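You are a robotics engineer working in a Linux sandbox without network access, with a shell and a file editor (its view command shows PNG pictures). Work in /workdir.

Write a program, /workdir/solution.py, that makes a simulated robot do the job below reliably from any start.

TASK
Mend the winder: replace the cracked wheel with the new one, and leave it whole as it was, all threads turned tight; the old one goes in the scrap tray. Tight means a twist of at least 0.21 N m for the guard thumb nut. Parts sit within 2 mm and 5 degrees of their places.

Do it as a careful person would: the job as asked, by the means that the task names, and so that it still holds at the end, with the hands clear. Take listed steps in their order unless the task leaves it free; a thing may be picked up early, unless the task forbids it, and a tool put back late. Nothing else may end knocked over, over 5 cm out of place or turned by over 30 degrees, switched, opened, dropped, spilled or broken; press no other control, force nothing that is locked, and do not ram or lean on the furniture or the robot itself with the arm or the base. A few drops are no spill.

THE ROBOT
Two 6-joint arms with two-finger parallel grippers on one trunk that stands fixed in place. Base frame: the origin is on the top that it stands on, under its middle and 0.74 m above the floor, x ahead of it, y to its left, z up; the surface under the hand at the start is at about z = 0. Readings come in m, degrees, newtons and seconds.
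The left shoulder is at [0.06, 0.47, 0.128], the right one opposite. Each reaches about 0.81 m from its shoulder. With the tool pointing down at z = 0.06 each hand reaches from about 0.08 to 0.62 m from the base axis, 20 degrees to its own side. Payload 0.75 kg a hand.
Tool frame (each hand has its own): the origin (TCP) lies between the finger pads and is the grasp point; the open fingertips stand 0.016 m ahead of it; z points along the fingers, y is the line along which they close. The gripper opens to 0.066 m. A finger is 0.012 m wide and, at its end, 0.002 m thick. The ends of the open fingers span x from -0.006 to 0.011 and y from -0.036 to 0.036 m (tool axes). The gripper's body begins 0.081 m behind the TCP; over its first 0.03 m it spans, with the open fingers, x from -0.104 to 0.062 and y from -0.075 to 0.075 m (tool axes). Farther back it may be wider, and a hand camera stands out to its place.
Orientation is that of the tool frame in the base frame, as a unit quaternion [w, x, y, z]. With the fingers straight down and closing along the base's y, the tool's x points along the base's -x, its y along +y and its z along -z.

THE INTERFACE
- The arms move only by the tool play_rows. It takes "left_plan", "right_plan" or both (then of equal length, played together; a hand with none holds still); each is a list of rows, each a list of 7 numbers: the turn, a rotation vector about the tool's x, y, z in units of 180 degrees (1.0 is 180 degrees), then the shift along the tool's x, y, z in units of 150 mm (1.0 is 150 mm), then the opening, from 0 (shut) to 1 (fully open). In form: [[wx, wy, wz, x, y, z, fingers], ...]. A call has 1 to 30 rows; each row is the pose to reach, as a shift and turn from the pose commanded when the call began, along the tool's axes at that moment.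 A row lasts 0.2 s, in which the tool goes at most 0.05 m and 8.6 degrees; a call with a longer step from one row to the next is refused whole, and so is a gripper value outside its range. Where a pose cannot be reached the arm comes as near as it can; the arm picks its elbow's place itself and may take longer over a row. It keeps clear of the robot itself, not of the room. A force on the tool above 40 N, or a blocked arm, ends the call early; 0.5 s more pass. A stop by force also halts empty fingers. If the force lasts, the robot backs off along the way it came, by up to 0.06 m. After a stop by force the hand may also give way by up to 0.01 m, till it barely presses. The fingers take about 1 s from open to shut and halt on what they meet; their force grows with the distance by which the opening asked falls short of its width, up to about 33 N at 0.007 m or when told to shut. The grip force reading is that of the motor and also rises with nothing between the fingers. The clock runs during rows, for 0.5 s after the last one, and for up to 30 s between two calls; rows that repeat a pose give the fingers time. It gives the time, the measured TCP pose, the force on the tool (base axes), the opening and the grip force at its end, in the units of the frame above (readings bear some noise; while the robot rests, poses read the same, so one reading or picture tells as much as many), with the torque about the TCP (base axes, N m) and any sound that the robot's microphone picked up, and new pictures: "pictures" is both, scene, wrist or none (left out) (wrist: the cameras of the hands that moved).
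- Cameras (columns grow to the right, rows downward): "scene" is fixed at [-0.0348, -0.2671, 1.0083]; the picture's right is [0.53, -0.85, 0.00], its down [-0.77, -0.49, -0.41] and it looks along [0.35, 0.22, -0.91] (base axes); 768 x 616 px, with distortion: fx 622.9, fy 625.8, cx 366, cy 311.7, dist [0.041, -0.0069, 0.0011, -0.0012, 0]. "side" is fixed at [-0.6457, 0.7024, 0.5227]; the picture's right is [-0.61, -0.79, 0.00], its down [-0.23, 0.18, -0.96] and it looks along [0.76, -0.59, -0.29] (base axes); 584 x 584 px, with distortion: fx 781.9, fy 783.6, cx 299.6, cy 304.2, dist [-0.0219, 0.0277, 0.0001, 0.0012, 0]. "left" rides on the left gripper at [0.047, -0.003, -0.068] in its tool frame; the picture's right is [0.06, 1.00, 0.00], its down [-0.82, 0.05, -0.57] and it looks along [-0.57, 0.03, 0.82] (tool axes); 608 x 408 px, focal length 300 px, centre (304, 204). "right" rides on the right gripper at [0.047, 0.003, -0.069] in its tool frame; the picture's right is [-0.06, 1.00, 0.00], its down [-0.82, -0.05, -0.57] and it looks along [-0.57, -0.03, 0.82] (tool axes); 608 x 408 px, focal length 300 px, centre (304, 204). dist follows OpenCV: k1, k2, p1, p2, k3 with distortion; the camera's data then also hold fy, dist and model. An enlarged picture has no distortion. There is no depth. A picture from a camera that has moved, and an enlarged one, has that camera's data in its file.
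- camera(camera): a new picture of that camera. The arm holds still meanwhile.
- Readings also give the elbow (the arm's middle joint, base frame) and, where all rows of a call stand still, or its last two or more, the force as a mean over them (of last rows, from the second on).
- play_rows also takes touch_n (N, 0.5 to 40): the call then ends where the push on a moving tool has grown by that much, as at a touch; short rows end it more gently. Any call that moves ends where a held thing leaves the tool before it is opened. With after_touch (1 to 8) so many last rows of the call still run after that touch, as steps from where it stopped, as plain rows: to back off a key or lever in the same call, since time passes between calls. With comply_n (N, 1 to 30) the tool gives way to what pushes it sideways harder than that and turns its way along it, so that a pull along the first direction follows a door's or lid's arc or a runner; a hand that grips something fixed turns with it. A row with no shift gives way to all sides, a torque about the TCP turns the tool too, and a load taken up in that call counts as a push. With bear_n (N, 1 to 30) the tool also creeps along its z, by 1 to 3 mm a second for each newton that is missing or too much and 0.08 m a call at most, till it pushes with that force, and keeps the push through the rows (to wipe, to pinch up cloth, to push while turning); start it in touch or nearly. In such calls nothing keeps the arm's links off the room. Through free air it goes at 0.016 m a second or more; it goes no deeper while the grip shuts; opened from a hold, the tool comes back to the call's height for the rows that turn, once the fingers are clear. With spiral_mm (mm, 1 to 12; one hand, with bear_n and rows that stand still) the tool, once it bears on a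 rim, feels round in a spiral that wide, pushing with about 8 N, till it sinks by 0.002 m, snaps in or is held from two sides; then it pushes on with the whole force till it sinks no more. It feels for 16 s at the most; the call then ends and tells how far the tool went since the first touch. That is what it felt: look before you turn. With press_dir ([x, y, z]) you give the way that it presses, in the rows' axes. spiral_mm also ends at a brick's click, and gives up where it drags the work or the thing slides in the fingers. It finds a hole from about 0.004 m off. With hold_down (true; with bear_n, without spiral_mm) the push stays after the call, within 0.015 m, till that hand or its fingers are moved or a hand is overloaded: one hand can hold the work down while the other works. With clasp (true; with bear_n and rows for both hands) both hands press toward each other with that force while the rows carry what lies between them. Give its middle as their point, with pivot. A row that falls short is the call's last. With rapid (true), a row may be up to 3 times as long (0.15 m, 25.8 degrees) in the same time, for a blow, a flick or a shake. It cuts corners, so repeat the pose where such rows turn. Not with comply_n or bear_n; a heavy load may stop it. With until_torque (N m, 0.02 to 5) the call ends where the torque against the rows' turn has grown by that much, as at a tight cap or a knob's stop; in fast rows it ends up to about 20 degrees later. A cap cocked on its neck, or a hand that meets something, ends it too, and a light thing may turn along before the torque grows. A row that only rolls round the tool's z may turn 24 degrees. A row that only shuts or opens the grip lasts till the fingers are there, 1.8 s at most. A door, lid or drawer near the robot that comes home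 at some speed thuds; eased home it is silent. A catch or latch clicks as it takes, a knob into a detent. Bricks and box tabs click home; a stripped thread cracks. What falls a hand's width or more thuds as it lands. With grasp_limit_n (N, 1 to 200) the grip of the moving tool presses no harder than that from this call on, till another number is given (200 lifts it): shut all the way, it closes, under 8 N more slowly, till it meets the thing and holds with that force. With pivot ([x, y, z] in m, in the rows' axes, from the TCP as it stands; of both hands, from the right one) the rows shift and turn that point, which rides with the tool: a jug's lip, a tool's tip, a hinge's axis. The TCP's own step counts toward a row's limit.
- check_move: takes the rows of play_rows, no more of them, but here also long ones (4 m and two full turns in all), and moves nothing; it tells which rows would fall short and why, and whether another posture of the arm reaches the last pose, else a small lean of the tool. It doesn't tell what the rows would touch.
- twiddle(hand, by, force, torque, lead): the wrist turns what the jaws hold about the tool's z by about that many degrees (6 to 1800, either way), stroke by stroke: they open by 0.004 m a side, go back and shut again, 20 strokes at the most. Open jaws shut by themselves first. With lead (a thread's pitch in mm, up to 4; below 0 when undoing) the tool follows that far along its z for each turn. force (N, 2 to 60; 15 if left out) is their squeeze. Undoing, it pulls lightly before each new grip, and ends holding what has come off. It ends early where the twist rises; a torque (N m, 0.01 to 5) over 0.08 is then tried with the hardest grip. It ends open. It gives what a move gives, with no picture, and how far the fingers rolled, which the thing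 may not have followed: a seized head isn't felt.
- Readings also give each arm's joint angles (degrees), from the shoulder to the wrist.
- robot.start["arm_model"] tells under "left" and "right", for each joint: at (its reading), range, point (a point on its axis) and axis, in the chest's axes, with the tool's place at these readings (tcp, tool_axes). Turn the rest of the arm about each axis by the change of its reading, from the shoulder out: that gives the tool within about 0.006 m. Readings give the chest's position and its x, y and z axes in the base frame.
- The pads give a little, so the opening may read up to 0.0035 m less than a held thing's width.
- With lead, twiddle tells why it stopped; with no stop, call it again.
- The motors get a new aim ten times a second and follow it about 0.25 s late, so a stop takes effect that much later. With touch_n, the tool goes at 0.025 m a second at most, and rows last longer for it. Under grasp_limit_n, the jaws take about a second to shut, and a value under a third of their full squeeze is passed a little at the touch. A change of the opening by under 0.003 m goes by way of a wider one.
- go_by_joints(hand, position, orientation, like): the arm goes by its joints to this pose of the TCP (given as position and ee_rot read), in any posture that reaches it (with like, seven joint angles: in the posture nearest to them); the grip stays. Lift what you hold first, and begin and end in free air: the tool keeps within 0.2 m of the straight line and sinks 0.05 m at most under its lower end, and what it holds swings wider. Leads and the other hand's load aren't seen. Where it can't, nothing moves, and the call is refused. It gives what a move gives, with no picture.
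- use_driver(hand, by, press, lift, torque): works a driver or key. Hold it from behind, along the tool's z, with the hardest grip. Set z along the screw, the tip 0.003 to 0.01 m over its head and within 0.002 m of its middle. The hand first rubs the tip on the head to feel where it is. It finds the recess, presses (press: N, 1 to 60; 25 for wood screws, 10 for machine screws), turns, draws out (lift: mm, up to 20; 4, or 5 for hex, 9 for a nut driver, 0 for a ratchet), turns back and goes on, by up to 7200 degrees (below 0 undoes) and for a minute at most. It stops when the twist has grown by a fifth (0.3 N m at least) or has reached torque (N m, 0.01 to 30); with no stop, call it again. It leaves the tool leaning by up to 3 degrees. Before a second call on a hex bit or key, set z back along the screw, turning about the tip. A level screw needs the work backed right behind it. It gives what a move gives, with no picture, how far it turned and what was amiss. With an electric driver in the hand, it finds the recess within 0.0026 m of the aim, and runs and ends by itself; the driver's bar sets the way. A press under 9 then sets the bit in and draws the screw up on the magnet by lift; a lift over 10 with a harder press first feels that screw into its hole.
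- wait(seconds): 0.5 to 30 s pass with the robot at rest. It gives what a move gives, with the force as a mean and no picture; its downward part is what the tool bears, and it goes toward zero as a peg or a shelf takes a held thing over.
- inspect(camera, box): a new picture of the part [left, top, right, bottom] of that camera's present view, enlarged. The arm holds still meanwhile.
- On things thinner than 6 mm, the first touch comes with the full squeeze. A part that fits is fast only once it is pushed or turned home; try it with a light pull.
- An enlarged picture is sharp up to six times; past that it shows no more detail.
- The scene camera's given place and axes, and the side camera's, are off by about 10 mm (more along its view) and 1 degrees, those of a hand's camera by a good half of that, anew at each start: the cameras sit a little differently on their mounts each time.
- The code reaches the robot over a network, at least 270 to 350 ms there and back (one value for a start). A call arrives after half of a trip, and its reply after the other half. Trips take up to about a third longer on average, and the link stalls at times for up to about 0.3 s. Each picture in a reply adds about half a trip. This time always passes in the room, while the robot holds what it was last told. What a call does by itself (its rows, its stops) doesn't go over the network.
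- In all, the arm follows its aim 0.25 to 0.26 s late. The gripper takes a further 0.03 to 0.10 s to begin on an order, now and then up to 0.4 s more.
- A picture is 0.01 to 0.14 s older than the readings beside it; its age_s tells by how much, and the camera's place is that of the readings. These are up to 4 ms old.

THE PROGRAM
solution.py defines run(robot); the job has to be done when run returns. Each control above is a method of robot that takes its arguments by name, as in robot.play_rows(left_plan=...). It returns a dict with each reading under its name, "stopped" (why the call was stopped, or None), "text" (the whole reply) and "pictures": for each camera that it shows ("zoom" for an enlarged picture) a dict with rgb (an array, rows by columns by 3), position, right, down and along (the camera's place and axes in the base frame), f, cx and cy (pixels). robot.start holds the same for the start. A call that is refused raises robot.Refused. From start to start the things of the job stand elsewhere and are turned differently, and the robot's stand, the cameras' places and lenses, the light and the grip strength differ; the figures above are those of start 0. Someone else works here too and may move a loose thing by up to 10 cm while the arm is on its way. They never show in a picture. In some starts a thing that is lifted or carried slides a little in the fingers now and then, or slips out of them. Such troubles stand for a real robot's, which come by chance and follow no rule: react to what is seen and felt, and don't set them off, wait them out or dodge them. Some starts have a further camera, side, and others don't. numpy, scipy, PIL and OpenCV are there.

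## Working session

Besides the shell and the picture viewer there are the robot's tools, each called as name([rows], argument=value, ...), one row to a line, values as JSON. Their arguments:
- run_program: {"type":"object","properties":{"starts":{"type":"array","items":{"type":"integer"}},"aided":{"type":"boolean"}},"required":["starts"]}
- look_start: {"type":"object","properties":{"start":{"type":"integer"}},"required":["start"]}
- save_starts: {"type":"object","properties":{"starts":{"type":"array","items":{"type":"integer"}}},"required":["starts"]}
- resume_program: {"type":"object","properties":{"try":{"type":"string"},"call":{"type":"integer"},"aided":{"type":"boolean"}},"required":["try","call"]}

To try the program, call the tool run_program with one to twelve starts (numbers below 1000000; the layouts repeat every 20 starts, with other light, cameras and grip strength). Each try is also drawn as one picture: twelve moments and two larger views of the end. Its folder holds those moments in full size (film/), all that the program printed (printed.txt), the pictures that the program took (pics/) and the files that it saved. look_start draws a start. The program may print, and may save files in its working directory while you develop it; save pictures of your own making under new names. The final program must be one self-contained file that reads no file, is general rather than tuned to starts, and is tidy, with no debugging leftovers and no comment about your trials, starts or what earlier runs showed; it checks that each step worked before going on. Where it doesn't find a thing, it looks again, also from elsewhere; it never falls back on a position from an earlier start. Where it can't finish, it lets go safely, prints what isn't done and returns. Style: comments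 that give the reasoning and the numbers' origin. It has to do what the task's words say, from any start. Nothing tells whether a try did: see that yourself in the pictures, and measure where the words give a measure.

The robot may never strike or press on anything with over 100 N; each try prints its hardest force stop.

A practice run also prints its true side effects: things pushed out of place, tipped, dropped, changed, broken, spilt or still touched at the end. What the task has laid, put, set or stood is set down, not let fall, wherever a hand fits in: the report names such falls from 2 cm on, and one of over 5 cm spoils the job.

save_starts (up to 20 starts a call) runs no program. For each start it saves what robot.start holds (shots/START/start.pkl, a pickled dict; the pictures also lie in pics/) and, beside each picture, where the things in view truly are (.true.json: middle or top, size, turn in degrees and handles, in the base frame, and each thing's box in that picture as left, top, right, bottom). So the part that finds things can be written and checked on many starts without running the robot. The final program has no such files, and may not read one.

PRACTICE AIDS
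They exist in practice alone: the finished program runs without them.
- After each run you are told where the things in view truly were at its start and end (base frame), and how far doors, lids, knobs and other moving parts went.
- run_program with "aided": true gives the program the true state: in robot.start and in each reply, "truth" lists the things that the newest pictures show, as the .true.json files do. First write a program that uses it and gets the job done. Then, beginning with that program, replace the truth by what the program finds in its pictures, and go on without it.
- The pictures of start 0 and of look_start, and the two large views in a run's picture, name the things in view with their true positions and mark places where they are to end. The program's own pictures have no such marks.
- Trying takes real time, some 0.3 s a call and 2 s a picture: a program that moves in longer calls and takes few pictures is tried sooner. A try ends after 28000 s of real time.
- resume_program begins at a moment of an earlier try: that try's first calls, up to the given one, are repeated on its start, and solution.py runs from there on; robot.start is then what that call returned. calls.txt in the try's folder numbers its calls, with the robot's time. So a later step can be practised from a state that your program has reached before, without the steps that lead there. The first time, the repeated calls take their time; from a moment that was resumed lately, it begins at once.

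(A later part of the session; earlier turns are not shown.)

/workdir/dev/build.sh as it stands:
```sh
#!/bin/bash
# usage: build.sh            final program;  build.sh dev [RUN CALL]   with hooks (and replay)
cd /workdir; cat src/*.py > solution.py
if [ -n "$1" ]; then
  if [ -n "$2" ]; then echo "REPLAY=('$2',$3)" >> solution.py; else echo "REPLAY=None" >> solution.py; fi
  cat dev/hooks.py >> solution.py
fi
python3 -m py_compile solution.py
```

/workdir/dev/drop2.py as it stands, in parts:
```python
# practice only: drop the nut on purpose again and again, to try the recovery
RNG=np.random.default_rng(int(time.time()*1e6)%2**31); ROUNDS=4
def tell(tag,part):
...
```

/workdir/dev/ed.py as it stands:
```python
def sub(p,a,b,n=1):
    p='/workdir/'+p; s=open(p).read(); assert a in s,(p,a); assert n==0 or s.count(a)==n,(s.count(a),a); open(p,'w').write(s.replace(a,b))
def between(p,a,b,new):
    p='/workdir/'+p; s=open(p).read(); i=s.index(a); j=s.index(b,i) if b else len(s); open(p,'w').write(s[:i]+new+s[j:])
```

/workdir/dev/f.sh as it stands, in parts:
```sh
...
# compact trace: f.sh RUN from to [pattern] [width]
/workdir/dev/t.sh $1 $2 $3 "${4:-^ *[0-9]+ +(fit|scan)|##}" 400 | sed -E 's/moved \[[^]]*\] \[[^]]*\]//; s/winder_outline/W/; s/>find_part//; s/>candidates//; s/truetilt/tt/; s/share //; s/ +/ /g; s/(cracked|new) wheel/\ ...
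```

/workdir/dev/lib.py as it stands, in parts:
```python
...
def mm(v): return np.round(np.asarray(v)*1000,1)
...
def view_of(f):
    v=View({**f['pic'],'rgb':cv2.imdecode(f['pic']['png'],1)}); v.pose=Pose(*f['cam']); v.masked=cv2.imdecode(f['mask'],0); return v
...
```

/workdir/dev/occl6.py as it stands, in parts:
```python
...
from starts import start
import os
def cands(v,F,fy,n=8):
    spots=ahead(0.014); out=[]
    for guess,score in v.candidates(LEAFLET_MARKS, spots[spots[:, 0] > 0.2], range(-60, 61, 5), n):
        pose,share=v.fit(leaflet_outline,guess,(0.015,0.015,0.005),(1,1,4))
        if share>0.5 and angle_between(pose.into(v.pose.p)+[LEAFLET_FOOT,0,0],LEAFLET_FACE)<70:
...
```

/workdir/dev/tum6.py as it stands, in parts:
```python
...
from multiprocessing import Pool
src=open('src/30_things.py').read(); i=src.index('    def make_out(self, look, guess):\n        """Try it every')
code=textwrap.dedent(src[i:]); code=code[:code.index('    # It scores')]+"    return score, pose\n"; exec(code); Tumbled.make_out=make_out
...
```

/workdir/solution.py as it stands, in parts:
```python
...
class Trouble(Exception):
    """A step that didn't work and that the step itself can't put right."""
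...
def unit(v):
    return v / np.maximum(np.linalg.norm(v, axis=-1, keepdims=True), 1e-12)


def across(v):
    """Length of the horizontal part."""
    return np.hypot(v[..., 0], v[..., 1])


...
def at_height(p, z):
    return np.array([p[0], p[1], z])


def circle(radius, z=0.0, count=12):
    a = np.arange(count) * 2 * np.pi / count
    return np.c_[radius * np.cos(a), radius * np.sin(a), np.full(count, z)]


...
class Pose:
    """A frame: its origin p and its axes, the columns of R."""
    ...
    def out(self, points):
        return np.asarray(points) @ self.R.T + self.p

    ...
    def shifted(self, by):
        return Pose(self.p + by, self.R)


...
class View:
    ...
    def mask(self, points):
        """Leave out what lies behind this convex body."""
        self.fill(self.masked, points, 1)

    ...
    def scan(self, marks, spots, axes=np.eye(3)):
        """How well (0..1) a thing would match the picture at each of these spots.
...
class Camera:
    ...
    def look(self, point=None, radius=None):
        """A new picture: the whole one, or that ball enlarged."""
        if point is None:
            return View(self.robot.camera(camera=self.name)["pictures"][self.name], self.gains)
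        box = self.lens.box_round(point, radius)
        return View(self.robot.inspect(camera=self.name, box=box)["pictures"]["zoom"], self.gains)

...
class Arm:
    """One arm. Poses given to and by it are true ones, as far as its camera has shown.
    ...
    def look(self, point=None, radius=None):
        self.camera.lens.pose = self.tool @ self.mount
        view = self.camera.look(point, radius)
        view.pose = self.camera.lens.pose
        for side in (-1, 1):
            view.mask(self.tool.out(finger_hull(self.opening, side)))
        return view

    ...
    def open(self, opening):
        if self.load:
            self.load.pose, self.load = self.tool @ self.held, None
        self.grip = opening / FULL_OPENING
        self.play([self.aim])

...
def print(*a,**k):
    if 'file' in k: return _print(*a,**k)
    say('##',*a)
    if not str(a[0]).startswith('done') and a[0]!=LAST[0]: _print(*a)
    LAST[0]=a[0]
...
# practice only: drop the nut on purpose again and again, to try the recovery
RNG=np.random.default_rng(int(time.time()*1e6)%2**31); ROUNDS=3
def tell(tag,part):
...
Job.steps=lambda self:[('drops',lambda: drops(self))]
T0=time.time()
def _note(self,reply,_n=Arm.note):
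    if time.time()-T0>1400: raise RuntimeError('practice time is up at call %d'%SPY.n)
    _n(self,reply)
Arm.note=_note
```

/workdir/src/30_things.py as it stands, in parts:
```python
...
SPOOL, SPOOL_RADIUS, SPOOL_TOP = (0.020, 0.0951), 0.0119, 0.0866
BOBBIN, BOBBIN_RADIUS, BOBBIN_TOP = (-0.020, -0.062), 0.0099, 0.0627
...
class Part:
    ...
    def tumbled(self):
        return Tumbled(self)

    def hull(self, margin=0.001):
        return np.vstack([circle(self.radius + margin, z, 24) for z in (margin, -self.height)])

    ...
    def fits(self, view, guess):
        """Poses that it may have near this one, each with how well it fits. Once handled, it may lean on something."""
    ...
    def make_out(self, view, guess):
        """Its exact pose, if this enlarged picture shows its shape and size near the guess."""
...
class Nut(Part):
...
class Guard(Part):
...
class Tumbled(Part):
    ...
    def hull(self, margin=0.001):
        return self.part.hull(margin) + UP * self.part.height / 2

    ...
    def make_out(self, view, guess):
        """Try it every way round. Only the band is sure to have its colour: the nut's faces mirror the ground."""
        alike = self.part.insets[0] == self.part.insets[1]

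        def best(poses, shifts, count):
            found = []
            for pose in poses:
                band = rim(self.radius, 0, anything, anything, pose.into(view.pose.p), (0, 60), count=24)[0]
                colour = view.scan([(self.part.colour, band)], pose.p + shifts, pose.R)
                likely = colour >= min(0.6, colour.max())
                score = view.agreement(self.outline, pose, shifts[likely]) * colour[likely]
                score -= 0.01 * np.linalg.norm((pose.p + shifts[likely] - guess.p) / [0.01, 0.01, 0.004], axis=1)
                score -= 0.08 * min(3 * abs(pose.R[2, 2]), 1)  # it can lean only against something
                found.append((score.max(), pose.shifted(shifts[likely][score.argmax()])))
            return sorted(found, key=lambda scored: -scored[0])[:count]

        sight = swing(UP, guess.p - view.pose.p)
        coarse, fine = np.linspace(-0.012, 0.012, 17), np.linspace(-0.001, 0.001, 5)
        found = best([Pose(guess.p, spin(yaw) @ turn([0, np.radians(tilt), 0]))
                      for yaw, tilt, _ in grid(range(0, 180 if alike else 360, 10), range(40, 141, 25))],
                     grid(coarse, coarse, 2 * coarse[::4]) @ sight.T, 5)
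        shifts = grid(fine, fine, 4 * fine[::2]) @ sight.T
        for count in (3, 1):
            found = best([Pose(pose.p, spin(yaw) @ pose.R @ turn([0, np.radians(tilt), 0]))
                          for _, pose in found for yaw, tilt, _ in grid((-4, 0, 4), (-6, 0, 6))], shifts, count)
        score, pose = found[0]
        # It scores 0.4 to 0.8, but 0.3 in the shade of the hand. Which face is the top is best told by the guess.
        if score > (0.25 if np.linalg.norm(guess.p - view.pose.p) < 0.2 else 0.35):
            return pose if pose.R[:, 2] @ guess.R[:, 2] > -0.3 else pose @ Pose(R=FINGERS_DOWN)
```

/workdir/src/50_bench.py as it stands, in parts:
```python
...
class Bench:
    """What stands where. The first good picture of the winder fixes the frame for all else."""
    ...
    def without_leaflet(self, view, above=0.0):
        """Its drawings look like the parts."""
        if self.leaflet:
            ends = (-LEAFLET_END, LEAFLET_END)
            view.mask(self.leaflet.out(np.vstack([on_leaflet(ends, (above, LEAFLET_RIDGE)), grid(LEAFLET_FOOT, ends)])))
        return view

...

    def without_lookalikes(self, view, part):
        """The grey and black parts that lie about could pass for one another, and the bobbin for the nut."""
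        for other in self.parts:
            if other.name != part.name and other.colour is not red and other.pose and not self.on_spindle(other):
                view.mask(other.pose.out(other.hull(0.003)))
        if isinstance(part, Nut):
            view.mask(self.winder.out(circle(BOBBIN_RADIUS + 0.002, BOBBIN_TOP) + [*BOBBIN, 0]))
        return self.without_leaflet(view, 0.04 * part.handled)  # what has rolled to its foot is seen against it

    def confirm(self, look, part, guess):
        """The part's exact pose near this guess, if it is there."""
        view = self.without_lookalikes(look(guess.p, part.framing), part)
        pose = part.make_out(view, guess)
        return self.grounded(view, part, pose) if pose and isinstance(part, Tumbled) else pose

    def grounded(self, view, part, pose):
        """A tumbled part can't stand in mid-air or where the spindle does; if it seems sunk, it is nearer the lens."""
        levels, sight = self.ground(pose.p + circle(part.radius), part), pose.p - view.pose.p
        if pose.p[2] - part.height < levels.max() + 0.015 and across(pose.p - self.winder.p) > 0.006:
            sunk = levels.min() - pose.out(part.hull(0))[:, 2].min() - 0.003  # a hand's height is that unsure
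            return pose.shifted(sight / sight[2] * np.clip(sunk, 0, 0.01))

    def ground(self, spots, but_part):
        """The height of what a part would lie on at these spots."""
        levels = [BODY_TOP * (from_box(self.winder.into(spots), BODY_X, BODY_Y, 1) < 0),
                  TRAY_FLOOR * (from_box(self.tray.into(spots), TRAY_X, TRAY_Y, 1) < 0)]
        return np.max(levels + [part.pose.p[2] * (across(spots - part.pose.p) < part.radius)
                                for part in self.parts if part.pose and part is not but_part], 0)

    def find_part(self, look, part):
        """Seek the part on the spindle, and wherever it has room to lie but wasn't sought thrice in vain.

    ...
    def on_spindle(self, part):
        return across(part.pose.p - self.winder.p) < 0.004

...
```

View /workdir/view/m.jpg

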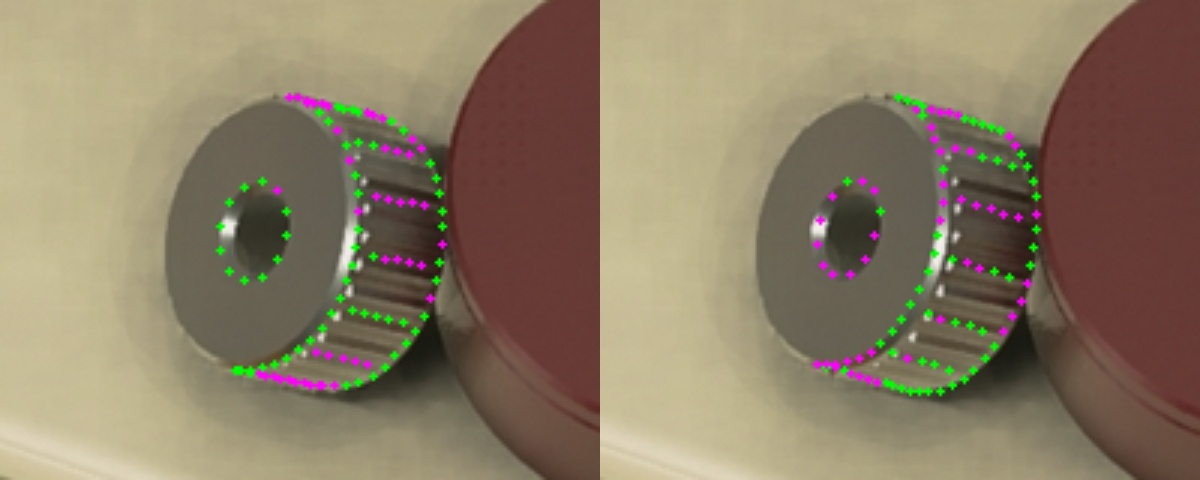

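```bash
cd /workdir && cp -r src /tmp/src_e99 && cat > /tmp/e100.py <<'EOF'
import sys; sys.path.append('/workdir/dev')
from ed import *
between('src/50_bench.py','    def without_lookalikes(self, view, part):','    def ground(self','''    def without_lookalikes(self, view, part):
        """The grey and black parts that lie about could pass for one another."""
        for other in self.parts:
            if other.name != part.name and other.colour is not red and other.pose and not self.on_spindle(other):
                view.mask(other.pose.out(other.hull(0.003)))
        return self.without_leaflet(view, 0.04 * part.handled)  # what has rolled to its foot is seen against it

    def confirm(self, look, part, guess):
        """The part's exact pose near this guess, if it is there."""
        view = self.without_lookalikes(look(guess.p, part.framing), part)
        pose = part.make_out(view, guess)
        if pose and not (part.name == Nut.name and self.is_fitting(view, pose)):
            return self.grounded(view, part, pose) if isinstance(part, Tumbled) else pose

    def is_fitting(self, view, pose):
        """Whether the spool or the bobbin shows there; either could pass for a nut that is farther off."""
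        tops = self.winder.out([(*SPOOL, SPOOL_TOP - 0.01), (*BOBBIN, BOBBIN_TOP)])
        return np.linalg.norm(np.cross(tops - pose.p, unit(pose.p - view.pose.p)), axis=1).min() < 0.013

    def grounded(self, view, part, pose):
        """A tumbled part's distance is judged badly, so it is shifted along the line of sight to stand on the ground.

        If that takes much, or the spindle stands there, something else has passed for it.
        """
        levels, sight = self.ground(pose.p + circle(part.radius / 2), part), pose.p - view.pose.p
        foot = pose.out(part.hull(0))[:, 2].min()
        rise = np.clip(foot, levels.min() - 0.003, levels.max() + 0.006) - foot  # a hand's height is that unsure
        if abs(rise) < 0.005 + 0.05 * np.linalg.norm(sight) and across(pose.p - self.winder.p) > 0.006:
            return pose.shifted(sight / sight[2] * rise)

''')
sub('src/30_things.py','''        """Try it every way round. Only the band is sure to have its colour: the nut's faces mirror the ground."""
''','''        """Try it every way round. Steel mirrors things: it has its own colour only on what is turned upward."""
''')
sub('src/30_things.py','''                colour = view.scan([(self.part.colour, band)], pose.p + shifts, pose.R)
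''','''                face = circle(0.8 * self.radius, np.copysign(self.part.height / 2, pose.R[2, 2]))
                colour = np.max([view.scan([(self.part.colour, points)], pose.p + shifts, pose.R)
                                 for points in ([band, face] if abs(pose.R[2, 2]) > 0.3 else [band])], 0)
''')
EOF
python3 /tmp/e100.py && dev/build.sh && awk 'length>120' solution.py; cat > dev/tum7.py <<'EOF'
from lib import *
import sys
from multiprocessing import Pool
def one(f):
    v=view_of(f); nut=Nut(); g=Guard(); b=Bench.__new__(Bench); b.parts=[nut,g]; b.winder=Pose(*f['W']); g.pose=Pose(at_height(b.winder.p,g.seated_top)); b.tray=b.winder.shifted([-0.02,-0.24,0]); b.leaflet=None
    raw=[]; mo=nut.tumbled.make_out
    nut.tumbled.make_out=lambda *a: raw.append(mo(*a)) or raw[-1]
    p=b.confirm(lambda *a:v,nut.tumbled,Pose(*f['guess']))
    return bool(raw[0]), p and p.p-f['truth'][0]
if __name__=='__main__':
    U=[];keys=set(); np.random.seed(1)
    for d in sorted(glob.glob('runs/04[789]*')):
        for f in fits(d.split('/')[-1]):
            if f['kind']=='tumbled thumb nut' and f['truth']:
                key=(f['run'],tuple(np.round(f['guess'][0]/0.02)),tuple(np.round(f['cam'][0]/0.05)))
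                dist=np.linalg.norm(f['guess'][0]-f['cam'][0]); near=across(f['guess'][0]-f['truth'][0])<0.02 and 15<f['truth'][1]<165
                lean=near and abs(f['truth'][1]-90)>10 or near and f['run'].endswith(('335','353'))
                if key in keys: continue
                keys.add(key)
                if np.random.rand()>(1 if lean else 0.3 if near else 0.5 if f['share'] else 0.15): continue
                f['dist']=dist; f['near']=near; U.append(f)
    print(len(U),flush=True)
    with Pool(2) as p: R=p.map(one,U,4)
    from collections import Counter
    C=Counter()
    for f,(raw,e) in zip(U,R):
        cam='scene' if f['dist']>0.7 else 'far' if f['dist']>0.2 else 'near'
        C[('true' if f['near'] else 'false',cam,'old',int(f['share']),'raw',int(raw),'new',int(e is not None))]+=1
        if f['near'] and (e is None or not f['share'] or np.linalg.norm(e-(f['got'][0]-f['truth'][0]))>0.003): print(f['run'],f['n'],cam,f['truth'][1],'old',f['share'],mm(f['got'][0]-f['truth'][0]).round(),'raw',raw,'new',e is not None and mm(e).round())
    for k in sorted(C): print(*k,':',C[k])
EOF
time OMP_NUM_THREADS=1 OPENBLAS_NUM_THREADS=1 timeout 560 python3 dev/tum7.py
```

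```text
152
047_start306 366 near 90 old 1.0 [ 6. -2.  1.] raw True new [ 7. -0. -2.]
047_start313 215 near 90 old 1.0 [-4.  1. -7.] raw True new [-3.  1. -3.]
048_start325 274 near 90 old 1.0 [3. 4. 9.] raw True new [2. 3. 6.]
048_start329 204 scene 90 old 0.0 [  9. -15.   0.] raw False new False
048_start335 163 scene 90 old 1.0 [-3. -0. 10.] raw True new [-1. -0.  6.]
048_start335 189 near 90 old 1.0 [-7.  0. -9.] raw True new [-5.  1. -3.]
048_start335 267 near 90 old 1.0 [ -5.  -0. -10.] raw True new [-3.  0. -2.]
048_start336 276 near 90 old 1.0 [-7.  3. 12.] raw True new [-4.  1.  6.]
048_start336 536 near 90 old 1.0 [ 5.  2. -8.] raw True new [ 3.  1. -3.]
049_start349 264 scene 58 old 0.0 [-3. -0. -1.] raw False new False
049_start349 275 far 58 old 0.0 [ 3. -4. -1.] raw True new [-4. -3. -2.]
049_start349 278 far 58 old 0.0 [-3. 16. -1.] raw True new [-4. -2. -2.]
049_start349 301 near 58 old 0.0 [-6. -0. -0.] raw False new False
049_start353 351 near 90 old 1.0 [ 5. -0. 16.] raw True new [ 3. -2.  7.]
049_start354 124 scene 131 old 0.0 [ 3. -2.  0.] raw True new [ 2. -2. -0.]
049_start354 126 scene 131 old 0.0 [-17.  -2.   0.] raw False new False
049_start354 200 far 131 old 0.0 [ 11. -16.  25.] raw False new False
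false far old 0 raw 0 new 0 : 35
false far old 0 raw 1 new 0 : 2
false far old 1 raw 1 new 0 : 2
false far old 1 raw 1 new 1 : 9
false near old 0 raw 0 new 0 : 3
false near old 1 raw 1 new 0 : 4
false near old 1 raw 1 new 1 : 9
false scene old 0 raw 0 new 0 : 6
false scene old 1 raw 1 new 1 : 1
true far old 0 raw 0 new 0 : 1
true far old 0 raw 1 new 1 : 2
true far old 1 raw 1 new 1 : 1
true near old 0 raw 0 new 0 : 1
true near old 1 raw 1 new 1 : 65
true scene old 0 raw 0 new 0 : 3
true scene old 0 raw 1 new 1 : 1
true scene old 1 raw 1 new 1 : 7
real	1m38.940s
user	3m4.888s
sys	0m2.620s
```

```bash
cd /workdir && dev/build.sh dev && python3 - <<'EOF'
import textwrap
s=open('solution.py').read()
s+="\nimport os\nMODE=int(re.findall(r'\\d+',os.getcwd())[-1])%2 if 'start' in os.getcwd() else int(time.time()*1e6)%2\nif MODE:\n"+textwrap.indent(open('dev/drop2.py').read().replace('ROUNDS=4','ROUNDS=3'),'    ')+"\nelse:\n"+textwrap.indent(open('dev/drop3.py').read(),'    ')+'''
T0=time.time()
def _note(self,reply,_n=Arm.note):
    global T0
    if time.time()-T0>1400: T0=1e99; raise Trouble('practice time is up at call %d'%SPY.n)
    _n(self,reply)
Arm.note=_note
'''
open('solution.py','w').write(s)
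EOF
python3 -m py_compile solution.py
```

```text
(no output)
```

run_program(starts=[360,362,363,366,367,368,371,373,374,375,376,379], aided=true)

```text
start 360: the program ran to its end; ended at 902 s after 642 calls; force stops 0; side effects: none; picture: runs/050_start360/film.png
truly, at the start (base frame, m): new wheel middle [0.298, 0.292, 0.007], turned 17.0 degrees; wheel guard middle [0.295, 0.08, 0.059], turned -90.0 degrees; guard thumb nut middle [0.295, 0.08, 0.079], turned -90.0 degrees; scrap tray top [0.275, -0.16, 0.004], turned -90.0 degrees; scrap tray middle [0.275, -0.16, 0.013], turned -90.0 degrees; leaflet middle [0.547, 0.097, 0.133], turned -87.0 degrees; calculator middle [0.565, 0.62, 0.01], turned -100.0 degrees
truly, at the end (base frame, m): new wheel middle [0.295, 0.08, 0.058], turned -56.0 degrees; wheel guard middle [0.295, 0.081, 0.059], turned 88.0 degrees; guard thumb nut middle [0.18, 0.079, 0.008], turned 152.0 degrees; cracked wheel middle [0.276, -0.163, 0.011], turned -43.0 degrees; scrap tray top [0.274, -0.161, 0.004], turned -90.0 degrees; flask cup middle [0.615, -0.46, 0.232], turned -90.0 degrees; vacuum flask middle [0.615, -0.46, 0.127], turned -90.0 degrees; scrap tray middle [0.274, -0.161, 0.013], turned -90.0 degrees
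138 guard [ 0  0 59] t0
174 guard [-7 -6 75] t43
210 guard [-172 -134   13] t180
367 cracked [-99 -15  17] t41
496 new [  6 216   7] t0
530 new [-83  93   7] t180
real s 885

start 362: the program ran to its end; ended at 971 s after 670 calls; force stops 0; side effects: none; picture: runs/050_start362/film.png
truly, at the start (base frame, m): new wheel middle [0.214, 0.273, 0.007], turned 100.0 degrees; wheel guard middle [0.195, 0.08, 0.059], turned -90.0 degrees; guard thumb nut middle [0.195, 0.08, 0.079], turned -90.0 degrees; scrap tray top [0.175, -0.16, 0.004], turned -90.0 degrees; leaflet middle [0.463, 0.128, 0.133], turned -86.0 degrees; scrap tray middle [0.175, -0.16, 0.013], turned -90.0 degrees
truly, at the end (base frame, m): new wheel middle [0.195, 0.08, 0.058], turned -44.0 degrees; wheel guard middle [0.195, 0.081, 0.059], turned -97.0 degrees; guard thumb nut middle [0.305, 0.1, 0.008], turned -142.0 degrees; cracked wheel middle [0.183, -0.162, 0.011], turned 152.0 degrees; scrap tray top [0.176, -0.161, 0.004], turned -90.0 degrees; flask cup middle [0.515, -0.46, 0.232], turned -90.0 degrees; vacuum flask middle [0.515, -0.46, 0.127], turned -90.0 degrees; calculator middle [0.465, 0.62, 0.01], turned -100.0 degrees; scrap tray middle [0.176, -0.161, 0.013], turned -90.0 degrees; leaflet middle [0.463, 0.128, 0.133], turned -86.0 degrees
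141 guard [-159   50   13] t180
248 guard [-138  122   13] t0
283 guard [-120  105   13] t0
368 cracked [ -28 -155    7] t180
510 new [-23  31  53] t0
547 new [-15  24  53] t180
real s 919

start 363: the program ran to its end; ended at 614 s after 421 calls; force stops 0; side effects: none; picture: runs/050_start363/film.png
truly, at the start (base frame, m): new wheel middle [0.318, 0.226, 0.007], turned 122.0 degrees; wheel guard middle [0.245, 0.08, 0.059], turned -90.0 degrees; guard thumb nut middle [0.245, 0.08, 0.079], turned -90.0 degrees; scrap tray top [0.225, -0.16, 0.004], turned -90.0 degrees; leaflet middle [0.499, 0.126, 0.133], turned -81.0 degrees; scrap tray middle [0.225, -0.16, 0.013], turned -90.0 degrees
truly, at the end (base frame, m): new wheel middle [0.318, 0.226, 0.007], turned 122.0 degrees; wheel guard middle [0.245, 0.08, 0.059], turned -90.0 degrees; guard thumb nut middle [0.245, 0.08, 0.079], turned 56.0 degrees; scrap tray top [0.225, -0.16, 0.004], turned -90.0 degrees; flask cup middle [0.565, -0.46, 0.232], turned -90.0 degrees; vacuum flask middle [0.565, -0.46, 0.127], turned -90.0 degrees; scrap tray middle [0.225, -0.16, 0.013], turned -90.0 degrees; leaflet middle [0.499, 0.126, 0.133], turned -81.0 degrees
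fell [ 19 -13  80] t0 ok 87 +42
fell [-140  -39    8] t180 U t90 t0 ok 129 +153
the nut bears 0.35 N m
fell [-19  -2  80] t0 282 +136
real s 598

start 366: the program ran to its end; ended at 1140 s after 712 calls; force stops 0; side effects: none; picture: runs/050_start366/film.png
truly, at the start (base frame, m): new wheel middle [0.317, -0.029, 0.007], turned -109.0 degrees; wheel guard middle [0.195, 0.03, 0.059], turned -90.0 degrees; guard thumb nut middle [0.195, 0.03, 0.079], turned -90.0 degrees; scrap tray top [0.175, -0.21, 0.004], turned -90.0 degrees; leaflet middle [0.475, 0.009, 0.133], turned -89.0 degrees; scrap tray middle [0.175, -0.21, 0.013], turned -90.0 degrees; flask cup middle [0.515, -0.51, 0.232], turned -90.0 degrees; vacuum flask middle [0.515, -0.51, 0.127], turned -90.0 degrees
truly, at the end (base frame, m): new wheel middle [0.195, 0.03, 0.058], turned 143.0 degrees; wheel guard middle [0.057, 0.194, 0.028], turned 37.0 degrees; guard thumb nut middle [0.299, 0.099, 0.008], turned 149.0 degrees; cracked wheel middle [0.183, -0.219, 0.011], turned 8.0 degrees; scrap tray top [0.175, -0.218, 0.004], turned -90.0 degrees; flask cup middle [0.515, -0.51, 0.232], turned -90.0 degrees; vacuum flask middle [0.515, -0.51, 0.127], turned -90.0 degrees; scrap tray middle [0.175, -0.218, 0.013], turned -90.0 degrees
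135 guard [-118  129   13] t0
218 cracked [ -25 -101    8] t175
294 new [ 76 -36   7] t180
330 new [ 73 -22   7] t180
426 guard [-211   57   13] t180
stopped, as the guard can't be grasped. Not done: fit the guard
real s 1110

start 367: the program ran to its end; ended at 850 s after 656 calls; force stops 0; side effects: none; picture: runs/050_start367/film.png
truly, at the start (base frame, m): new wheel middle [0.226, 0.306, 0.007], turned -112.0 degrees; wheel guard middle [0.145, 0.08, 0.059], turned -90.0 degrees; guard thumb nut middle [0.145, 0.08, 0.079], turned -90.0 degrees; scrap tray top [0.125, -0.16, 0.004], turned -90.0 degrees; flask cup middle [0.465, -0.46, 0.232], turned -90.0 degrees; vacuum flask middle [0.465, -0.46, 0.127], turned -90.0 degrees; calculator middle [0.415, 0.62, 0.01], turned -100.0 degrees; leaflet middle [0.372, 0.101, 0.133], turned -90.0 degrees
truly, at the end (base frame, m): new wheel middle [0.226, 0.306, 0.007], turned -112.0 degrees; wheel guard middle [0.145, 0.081, 0.059], turned -90.0 degrees; guard thumb nut middle [0.145, 0.08, 0.079], turned -76.0 degrees; scrap tray top [0.125, -0.16, 0.004], turned -90.0 degrees; flask cup middle [0.465, -0.46, 0.232], turned -90.0 degrees; vacuum flask middle [0.465, -0.46, 0.127], turned -90.0 degrees; calculator middle [0.415, 0.62, 0.01], turned -100.0 degrees; leaflet middle [0.372, 0.101, 0.133], turned -90.0 degrees; scrap tray middle [0.125, -0.16, 0.013], turned -90.0 degrees
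fell [ 44 -44  54] t180 U t90 t0 ok 97 +152
the thumb nut slipped out of the fingers; trying again
fell [114 -79   8] t180 U U t90 t0 ok 249 +274
the nut bears 0.45 N m
fell [17 13 80] t0 523 +129
real s 865

start 368: the program ran to its end; ended at 340 s after 232 calls; force stops 0; side effects: none; picture: runs/050_start368/film.png
truly, at the start (base frame, m): new wheel middle [0.171, 0.244, 0.007], turned 51.0 degrees; wheel guard middle [0.145, 0.03, 0.059], turned -90.0 degrees; guard thumb nut middle [0.145, 0.03, 0.079], turned -90.0 degrees; scrap tray top [0.125, -0.21, 0.004], turned -90.0 degrees; leaflet middle [0.374, -0.009, 0.133], turned -83.0 degrees; scrap tray middle [0.125, -0.21, 0.013], turned -90.0 degrees; calculator middle [0.415, 0.57, 0.01], turned -100.0 degrees; flask cup middle [0.465, -0.51, 0.232], turned -90.0 degrees
truly, at the end (base frame, m): new wheel middle [0.171, 0.244, 0.007], turned 51.0 degrees; wheel guard middle [0.144, 0.207, 0.028], turned -83.0 degrees; guard thumb nut middle [0.044, 0.167, 0.008], turned 160.0 degrees; cracked wheel middle [0.145, 0.03, 0.058], turned -90.0 degrees; scrap tray top [0.125, -0.21, 0.004], turned -90.0 degrees; flask cup middle [0.465, -0.51, 0.232], turned -90.0 degrees; vacuum flask middle [0.465, -0.51, 0.127], turned -90.0 degrees; scrap tray middle [0.125, -0.21, 0.013], turned -90.0 degrees
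137 guard [ -1 171  29] t90
there is no room for the left hand; trying again
stopped, as the guard can't be grasped. Not done: take off the guard; put the cracked wheel in the tray; fit the new wheel; fit the guard
real s 316

start 371: the program ran to its end; ended at 1185 s after 810 calls; force stops 1, the hardest at 52 N; side effects: none; picture: runs/050_start371/film.png
truly, at the start (base frame, m): new wheel middle [0.234, 0.3, 0.007], turned -132.0 degrees; wheel guard middle [0.245, -0.02, 0.059], turned -90.0 degrees; guard thumb nut middle [0.245, -0.02, 0.079], turned -90.0 degrees; scrap tray top [0.225, -0.26, 0.004], turned -90.0 degrees; leaflet middle [0.512, 0.096, 0.133], turned -95.0 degrees; scrap tray middle [0.225, -0.26, 0.013], turned -90.0 degrees
truly, at the end (base frame, m): new wheel middle [0.234, 0.3, 0.007], turned -132.0 degrees; wheel guard middle [0.245, -0.02, 0.059], turned -88.0 degrees; guard thumb nut middle [0.041, -0.026, 0.015], turned 40.0 degrees; scrap tray top [0.225, -0.26, 0.004], turned -90.0 degrees; scrap tray middle [0.225, -0.26, 0.013], turned -90.0 degrees; flask cup middle [0.565, -0.56, 0.232], turned -90.0 degrees; vacuum flask middle [0.565, -0.56, 0.127], turned -90.0 degrees; calculator middle [0.515, 0.52, 0.01], turned -100.0 degrees
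fell [-11 -22  80] t0 ok 97 +40
fell [-136   84    8] t180 U t90 t0 ok 137 +153
there is no room for the left hand; trying again
the left hand is caught on something; trying again
fell [-204   -6   15] t90 FAILED 290
stopped, as practice time is up at call 807. Not done: drops
real s 1413

start 373: the program ran to its end; ended at 856 s after 581 calls; force stops 0; side effects: none; picture: runs/050_start373/film.png
truly, at the start (base frame, m): new wheel middle [0.182, 0.314, 0.007], turned 111.0 degrees; wheel guard middle [0.195, 0.03, 0.059], turned -90.0 degrees; guard thumb nut middle [0.195, 0.03, 0.079], turned -90.0 degrees; scrap tray top [0.175, -0.21, 0.004], turned -90.0 degrees; leaflet middle [0.404, 0.014, 0.133], turned -79.0 degrees; scrap tray middle [0.175, -0.21, 0.013], turned -90.0 degrees
truly, at the end (base frame, m): new wheel middle [0.182, 0.314, 0.007], turned 111.0 degrees; wheel guard middle [0.196, 0.03, 0.059], turned -53.0 degrees; guard thumb nut middle [0.195, 0.03, 0.079], turned 153.0 degrees; scrap tray top [0.175, -0.21, 0.004], turned -90.0 degrees; flask cup middle [0.515, -0.51, 0.232], turned -90.0 degrees; vacuum flask middle [0.515, -0.51, 0.127], turned -90.0 degrees; calculator middle [0.465, 0.57, 0.01], turned -100.0 degrees; scrap tray middle [0.175, -0.21, 0.013], turned -90.0 degrees
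fell [  16 -143    8] t0 ok 100 +42
fell [75 -5  8] t180 U t90 t0 ok 142 +147
the thumb nut slipped out of the fingers; trying again
the nut bears 0.34 N m
fell [81 62  8] t180 t90 t0 289 +288
real s 812

start 374: the program ran to its end; ended at 1268 s after 783 calls; force stops 0; side effects: none; picture: runs/050_start374/film.png
truly, at the start (base frame, m): new wheel middle [0.125, 0.104, 0.007], turned -17.0 degrees; wheel guard middle [0.245, -0.07, 0.059], turned -90.0 degrees; guard thumb nut middle [0.245, -0.07, 0.079], turned -90.0 degrees; scrap tray top [0.225, -0.31, 0.004], turned -90.0 degrees; leaflet middle [0.484, 0.017, 0.133], turned -86.0 degrees; scrap tray middle [0.225, -0.31, 0.013], turned -90.0 degrees; flask cup middle [0.565, -0.61, 0.232], turned -90.0 degrees; vacuum flask middle [0.565, -0.61, 0.127], turned -90.0 degrees
truly, at the end (base frame, m): new wheel middle [0.13, 0.095, 0.007], turned -8.0 degrees; wheel guard middle [0.326, -0.201, 0.013], turned 41.0 degrees; guard thumb nut middle [0.135, -0.129, 0.008], turned -144.0 degrees; cracked wheel middle [0.229, -0.311, 0.011], turned 36.0 degrees; scrap tray top [0.225, -0.31, 0.004], turned -90.0 degrees; flask cup middle [0.565, -0.61, 0.232], turned -90.0 degrees; scrap tray middle [0.225, -0.31, 0.013], turned -90.0 degrees; vacuum flask middle [0.565, -0.61, 0.127], turned -90.0 degrees; calculator middle [0.515, 0.47, 0.01], turned -100.0 degrees
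129 guard [ 1  0 59] t0
171 guard [ 110 -156   13] t180
285 guard [-203 -114   13] t0
361 cracked [ 31 -23  53] t180
459 new [-115  165    7] t0
stopped, as practice time is up at call 780. Not done: fit the new wheel; fit the guard
real s 1412

start 375: the program ran to its end; ended at 1109 s after 880 calls; force stops 1, the hardest at 53 N; side effects: none; picture: runs/050_start375/film.png
truly, at the start (base frame, m): new wheel middle [0.15, 0.278, 0.007], turned -144.0 degrees; wheel guard middle [0.145, 0.08, 0.059], turned -90.0 degrees; guard thumb nut middle [0.145, 0.08, 0.079], turned -90.0 degrees; scrap tray top [0.125, -0.16, 0.004], turned -90.0 degrees; flask cup middle [0.465, -0.46, 0.232], turned -90.0 degrees; vacuum flask middle [0.465, -0.46, 0.127], turned -90.0 degrees; leaflet middle [0.373, 0.154, 0.133], turned -85.0 degrees
truly, at the end (base frame, m): new wheel middle [0.15, 0.278, 0.007], turned -144.0 degrees; wheel guard middle [0.145, 0.08, 0.059], turned -90.0 degrees; guard thumb nut middle [-0.081, 0.417, 0.015], turned 108.0 degrees; scrap tray top [0.125, -0.16, 0.004], turned -90.0 degrees; flask cup middle [0.465, -0.46, 0.232], turned -90.0 degrees; vacuum flask middle [0.465, -0.46, 0.127], turned -90.0 degrees; calculator middle [0.415, 0.62, 0.01], turned -100.0 degrees; leaflet middle [0.373, 0.154, 0.133], turned -85.0 degrees; scrap tray middle [0.125, -0.16, 0.013], turned -90.0 degrees
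fell [-18  10  87] t90 t180 U t90 t0 ok 89 +213
there is no room for the left hand; trying again
the right arm met something on its way; trying again
there is no room for the left hand; trying again
fell [-226  337   15] t90 FAILED 302
stopped, as practice time is up at call 877. Not done: drops
real s 1432

start 376: the program ran to its end; ended at 1091 s after 734 calls; force stops 0; side effects: none; picture: runs/050_start376/film.png
truly, at the start (base frame, m): new wheel middle [0.072, 0.254, 0.007], turned -90.0 degrees; wheel guard middle [0.145, 0.08, 0.059], turned -90.0 degrees; guard thumb nut middle [0.145, 0.08, 0.079], turned -90.0 degrees; scrap tray top [0.125, -0.16, 0.004], turned -90.0 degrees; flask cup middle [0.465, -0.46, 0.232], turned -90.0 degrees; vacuum flask middle [0.465, -0.46, 0.127], turned -90.0 degrees; calculator middle [0.415, 0.62, 0.01], turned -100.0 degrees; leaflet middle [0.376, 0.089, 0.133], turned -89.0 degrees
truly, at the end (base frame, m): new wheel middle [0.145, 0.08, 0.058], turned 158.0 degrees; wheel guard middle [0.145, 0.08, 0.059], turned -143.0 degrees; guard thumb nut middle [0.216, 0.259, 0.008], turned 176.0 degrees; cracked wheel middle [0.13, -0.16, 0.011], turned -30.0 degrees; scrap tray top [0.125, -0.16, 0.004], turned -90.0 degrees; flask cup middle [0.465, -0.46, 0.232], turned -90.0 degrees; vacuum flask middle [0.465, -0.46, 0.127], turned -90.0 degrees; calculator middle [0.415, 0.62, 0.01], turned -100.0 degrees; scrap tray middle [0.125, -0.16, 0.013], turned -90.0 degrees
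the thumb nut slipped out of the fingers; trying again
178 guard [ 0  0 59] t0
215 guard [ 0  0 59] t0
the guard slipped out of the fingers; trying again
286 guard [ 117 -244   13] t180
the cracked wheel slipped out of the fingers; trying again
494 cracked [ 21 -39  53] t0
575 new [-15  25  53] t180
615 new [-18  30  53] t180
real s 1061

start 379: the program ran to its end; ended at 893 s after 625 calls; force stops 0; side effects: none; picture: runs/050_start379/film.png
truly, at the start (base frame, m): new wheel middle [0.136, 0.145, 0.007], turned -34.0 degrees; wheel guard middle [0.195, -0.02, 0.059], turned -90.0 degrees; guard thumb nut middle [0.195, -0.02, 0.079], turned -90.0 degrees; scrap tray top [0.175, -0.26, 0.004], turned -90.0 degrees; leaflet middle [0.436, 0.078, 0.133], turned -92.0 degrees; scrap tray middle [0.175, -0.26, 0.013], turned -90.0 degrees; flask cup middle [0.515, -0.56, 0.232], turned -90.0 degrees
truly, at the end (base frame, m): new wheel middle [0.136, 0.145, 0.007], turned -34.0 degrees; wheel guard middle [0.194, -0.02, 0.059], turned -86.0 degrees; guard thumb nut middle [0.195, -0.02, 0.079], turned -158.0 degrees; scrap tray top [0.177, -0.281, 0.004], turned -86.0 degrees; flask cup middle [0.515, -0.56, 0.232], turned -90.0 degrees; vacuum flask middle [0.515, -0.56, 0.127], turned -90.0 degrees; scrap tray middle [0.177, -0.281, 0.013], turned -86.0 degrees; calculator middle [0.465, 0.52, 0.01], turned -100.0 degrees
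fell [-17  10  80] t0 ok 85 +42
the thumb nut slipped out of the fingers; trying again
fell [ -65 -160   15] t90 t180 U t90 U t90 t90 t0 ok 127 +363
the nut bears 0.43 N m
fell [ -94 -121    8] t0 490 +131
real s 911
```

```bash
cd /workdir; python3 dev/tr.py 050:366 460 640 | cut -c1-110 | head -22; echo; python3 dev/tr.py 050:368 137 170 | cut -c1-110 | uniq -c | head -8; echo; python3 dev/tr.py 050:374 440 640 | cut -c1-110 | head -24; echo; grep -h -B3 "STOP\|above 40\|blocked arm" runs/050_start371/trace.txt runs/050_start375/trace.txt | cut -c1-170 | head -10
```

```text
461 guard 0.76 [-202 55 26] t0 ERR [9 -2 0] tt 180
462 l shut_on>open p -203 58 21 lag -3 2 -4 F 0 2 5 o55.4 
486 guard 0.77 [-144 171 31] t55 ERR [-12 9 -11] tt 90
491 guard 0.56 [-137 174 29] t89 ERR [-5 12 -13] tt 90
496 guard 0.69 [-116 148 24] t50 ERR [16 -14 -18] tt 90
507 guard 0.58 [-117 150 25] t52 ERR [15 -12 -17] tt 90
517 guard 0.66 [-117 147 31] t36 ERR [15 -15 -11] tt 90
523 guard 0.75 [-121 144 30] t34 ERR [17 -16 -11] tt 90
530 guard 0.51 [-136 166 46] t20 ERR [2 2 5] tt 90
532 guard 0.54 [-168 200 0] t42 ERR [-30 36 -42] tt 90
533 guard 0.58 [-149 179 27] t28 ERR [-11 15 -14] tt 90
539 guard 0.79 [-147 170 37] t52 ERR [-9 6 -4] tt 90
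545 guard 0.56 [-129 156 38] t20 ERR [9 -8 -3] tt 90
550 guard 0.49 [-134 165 49] t22 ERR [4 1 8] tt 90
552 guard 0.62 [-144 175 35] t30 ERR [-6 11 -6] tt 90
566 guard 0.93 [-142 174 28] t89 ERR [-4 10 -13] tt 90
571 guard 0.72 [-119 149 11] t68 ERR [19 -15 -30] tt 90
573 guard 0.73 [52 148 89] t23 ERR [190 -16 48] tt 90
582 guard 0.70 [11 101 75] t101 ERR [149 -63 34] tt 90
586 guard 0.64 [-148 172 29] t52 ERR [-10 8 -12] tt 90
594 guard 0.65 [-126 156 33] t27 ERR [12 -8 -8] tt 90
608 guard 0.58 [-146 178 32] t28 ERR [-8 14 -9] tt 90

      1 143 guard 0.89 [-14 170 27] t89 ERR [-12 -1 -15] tt 90
      1 151 guard 0.62 [-23 169 26] t51 ERR [-22 -2 -16] tt 90
      1 159 guard 0.60 [35 104 80] t13 ERR [35 -62 38] tt 89
      1 161 guard 0.65 [48 74 23] t54 ERR [48 -92 -19] tt 90
      1 ## there is no room for the left hand; trying again

446 wheel 0.90 [-121 173 13] t1 ERR [-1 -1 0] tt 0
450 wheel 0.93 [-121 173 14] t1 ERR [-1 -1 0] tt 0
451 l shut_on>open p -121 173 20 lag 0 0 -3 F -1 0 6 o37.1 
## fell new wheel [-115  165    7] 0 -8.0
## dropped; trying again
472 T  new wheel 0.55 at [ -9 -247 27] t34 y42 ERR [ 106 -412 20] true 0 82.0
488 T  new wheel 0.55 at [ -10 -247 23] t28 y44 ERR [ 105 -412 16] true 0 82.0
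504 T  new wheel 0.54 at [ -10 -247 23] t34 y46 ERR [ 105 -412 16] true 0 82.0
520 T  new wheel 0.56 at [ -10 -248 19] t28 y54 ERR [ 105 -412 12] true 0 82.0
544 T  new wheel 0.56 at [ -10 -247 19] t28 y44 ERR [ 105 -412 12] true 0 82.0
560 T  new wheel 0.56 at [ -10 -248 19] t28 y54 ERR [ 105 -412 12] true 0 82.0
576 T  new wheel 0.56 at [ -10 -248 19] t28 y54 ERR [ 105 -412 12] true 0 82.0
592 T  new wheel 0.56 at [ -10 -248 19] t28 y54 ERR [ 105 -412 12] true 0 82.0
616 T  new wheel 0.56 at [ -10 -248 19] t28 y54 ERR [ 105 -412 12] true 0 82.0
633 T  new wheel 0.54 at [ -10 -247 23] t28 y48 ERR [ 105 -412 16] true 0 82.0
```

```bash
cd /workdir && for s in 371 375; do grep -n "stopped in" runs/050_start$s/trace.txt | grep -v "as much as was asked" | cut -c1-260; done; python3 dev/tr.py 050:371 290 810 | grep "##\|shut_on" | uniq -c | cut -c1-100; python3 dev/tr.py 050:375 302 880 | grep -B5 "met something" | cut -c1-110; awk '$1>=470 && $1<=484' runs/050_start366/trace.txt | grep -v scan | cut -c1-190 | tail -9
```

```text
838: 758 l  1110 bring>pick>open 1 p 6.8 141.9 59.1 lag 2 7 -8 F 0.3 -0.4 1.2 M -0.12 o 53.4 stopped in row 1 (left hand): the force on the tool passed its limit at 52 N (the readings are from after the stop); the commanded pose is now the mea stops so far: 1,
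896: 777 r  1008 lift>rise>go 3 p -19.6 -50.6 66.7 lag -15 0 10 F 0.0 4.7 6.7 M -0.03 o 18.6 stopped in row 3 (right hand): the force on the tool passed its limit at 53 N (the readings are from after the stop); the commanded pose is now the me stops so far: 1,
      1 ## fell [-204   -6   15] 90
      1 ## there is no room for the left hand; trying again
      1 ## the left hand is caught on something; trying again
      1 ## stopped, as practice time is up at call 807. Not done: drops
741 T  thumb nut 0.42 at [-30 -45 75] t115 y114 ERR [ 196 -382 60] true 90 18.0
754 T  thumb nut 0.47 at [-28 -46 64] t121 y102 ERR [ 198 -383 49] true 90 18.0
768 T  thumb nut 0.46 at [-30 -48 63] t121 y100 ERR [ 196 -385 48] true 90 18.0
774 T  thumb nut 0.40 at [-30 -48 58] t115 y102 ERR [ 196 -385 43] true 90 18.0
776 r shut_on>open p -20 -51 67 lag -4 0 10 F 3 12 2 o18.6 
## the right arm met something on its way; trying again
 473 l   730 put_down>sink>shift 6 p -154.4 145.2 40.1 lag -3 3 0 F 0.3 -2.5 3.2 M 0.02 o 55.2 stopped in row 2 (left hand): the force on the tool changed by as much as was asked; the comman
 474 l   731 put_down_nearby>put_down>open 1 p -154.6 145.5 39.8 lag -3 3 0 F 0.5 -1.7 0.4 M 0.04 o 65.9 
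 475 l   733 put_down>rise>go 5 p -153.7 147.5 87.9 lag -2 2 0 F 0.2 -1.3 -3.5 M 0.05 o 65.9 
 476 l   734 bring>pick>open 1 p -153.6 146.9 88.8 lag -1 -2 7 F 0.1 0.3 -4.2 M 0.05 o 65.9 
 479 l   738 pick>travel>go 9 p -157.6 149.2 92.1 lag -1 -1 6 F -0.9 -6.4 -0.8 M 0.04 o 65.9 
 480    fit see>confirm>make_out tumbled guard none at [-159.  150.   36.] t100 y129 ERR [-27. -12.   7.] true 90 128.0
 481    fit bring>pick>lies_flat guard share 0.06 moved [ 4.2 -5.1  0.1] [-0.2 -0.2  0. ] at [-155.2  145.4   49.2] tilt 0.3 ERR [-23.2 -16.6   7.2] truetilt 90
 483 l   748 park>travel>go 30 p 43.7 395.5 275.7 lag -2 1 2 F -1.9 -0.3 -4.0 M -0.01 o 65.9 
 484 l   750 park>travel>go 6 p 78.9 438.6 306.9 lag 3 -1 2 F -2.3 0.0 -4.2 M -0.01 o 65.9 
```

```bash
cd /workdir && cat > /tmp/sl.py <<'EOF'
import re,glob,numpy as np
from collections import defaultdict
B={}
for d in sorted(glob.glob('runs/0[2-5]*/trace.txt')):
    for l in open(d):
        m=re.match(r'\s*(\d+) +fit (\S+) (guard|cracked wheel|new wheel) share ([\d.]+).* tilt ([\d.]+) ERR \[(.*?)\] truetilt (\d+)',l)
        if m and 'measure_load' not in m[2]:
            e=np.linalg.norm(np.array(m[6].split(),float)); t=float(m[5]); tt=min(int(m[7]),180-int(m[7]))
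            if 15<tt and 10<t<57 and e<45:
                k=(d[5:17],m[3][-5:],tt,int(m[1])); B[k]=max(B.get(k,0),float(m[4]))
G=defaultdict(list)
for k,s in B.items(): G[k[:3]].append(s)
for k,v in G.items(): print(k,v[:12])
EOF
python3 /tmp/sl.py; sed -n '1,/^class View/p' src/20_vision.py | grep -A2 "^def \(black\|wood\|changed\|cream\|but\)"
```

```text
('032_start189', 'guard', 42) [0.46, 0.94, 0.31, 0.38, 0.33, 0.39, 0.34, 0.41, 0.38, 0.34, 0.34, 0.37]
('032_start191', 'guard', 43) [1.0, 0.94, 0.86, 0.82]
('032_start201', 'guard', 25) [0.95, 1.0]
('032_start201', 'guard', 37) [0.61, 0.93, 0.98, 0.96, 0.89]
('032_start205', 'wheel', 90) [0.09]
('033_start227', 'guard', 28) [0.98, 0.98, 0.9]
('033_start227', 'guard', 16) [0.96]
('033_start227', 'guard', 31) [1.0, 0.95]
('033_start227', 'guard', 43) [0.93]
('033_start227', 'guard', 41) [1.0, 0.9, 0.93]
('050_start360', 'guard', 43) [0.97, 0.89, 0.8, 0.82]
('050_start360', 'wheel', 41) [0.86, 0.8, 0.83, 0.82]
('050_start366', 'guard', 90) [0.77, 0.62, 0.69, 0.68, 0.76, 0.9, 0.52, 0.22, 0.58, 0.21, 0.79, 0.65]
('050_start368', 'guard', 90) [0.72, 0.38, 0.64]
('050_start368', 'guard', 89) [0.17]
def wood(h, s, v):
    return ramp(h, 10, 18) * ramp(h, 52, 43) * ramp(s, 0.18, 0.32) * ramp(v, 25, 40)

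--
def cream(h, s, v):
    return ramp(h, 28, 38) * ramp(h, 130, 100) * ramp(s, 0.46, 0.36) * ramp(v, 60, 90)

--
def black(h, s, v):
    return ramp(v * (1 + 2 * ramp(s, 0.25, 0.6)), 125, 85)

--
def changed(h, s, v):
    """Nothing is, till View.compare has shown otherwise."""
    return np.zeros_like(v)
--
def but(colour):
    return lambda h, s, v: 1 - colour(h, s, v)
```

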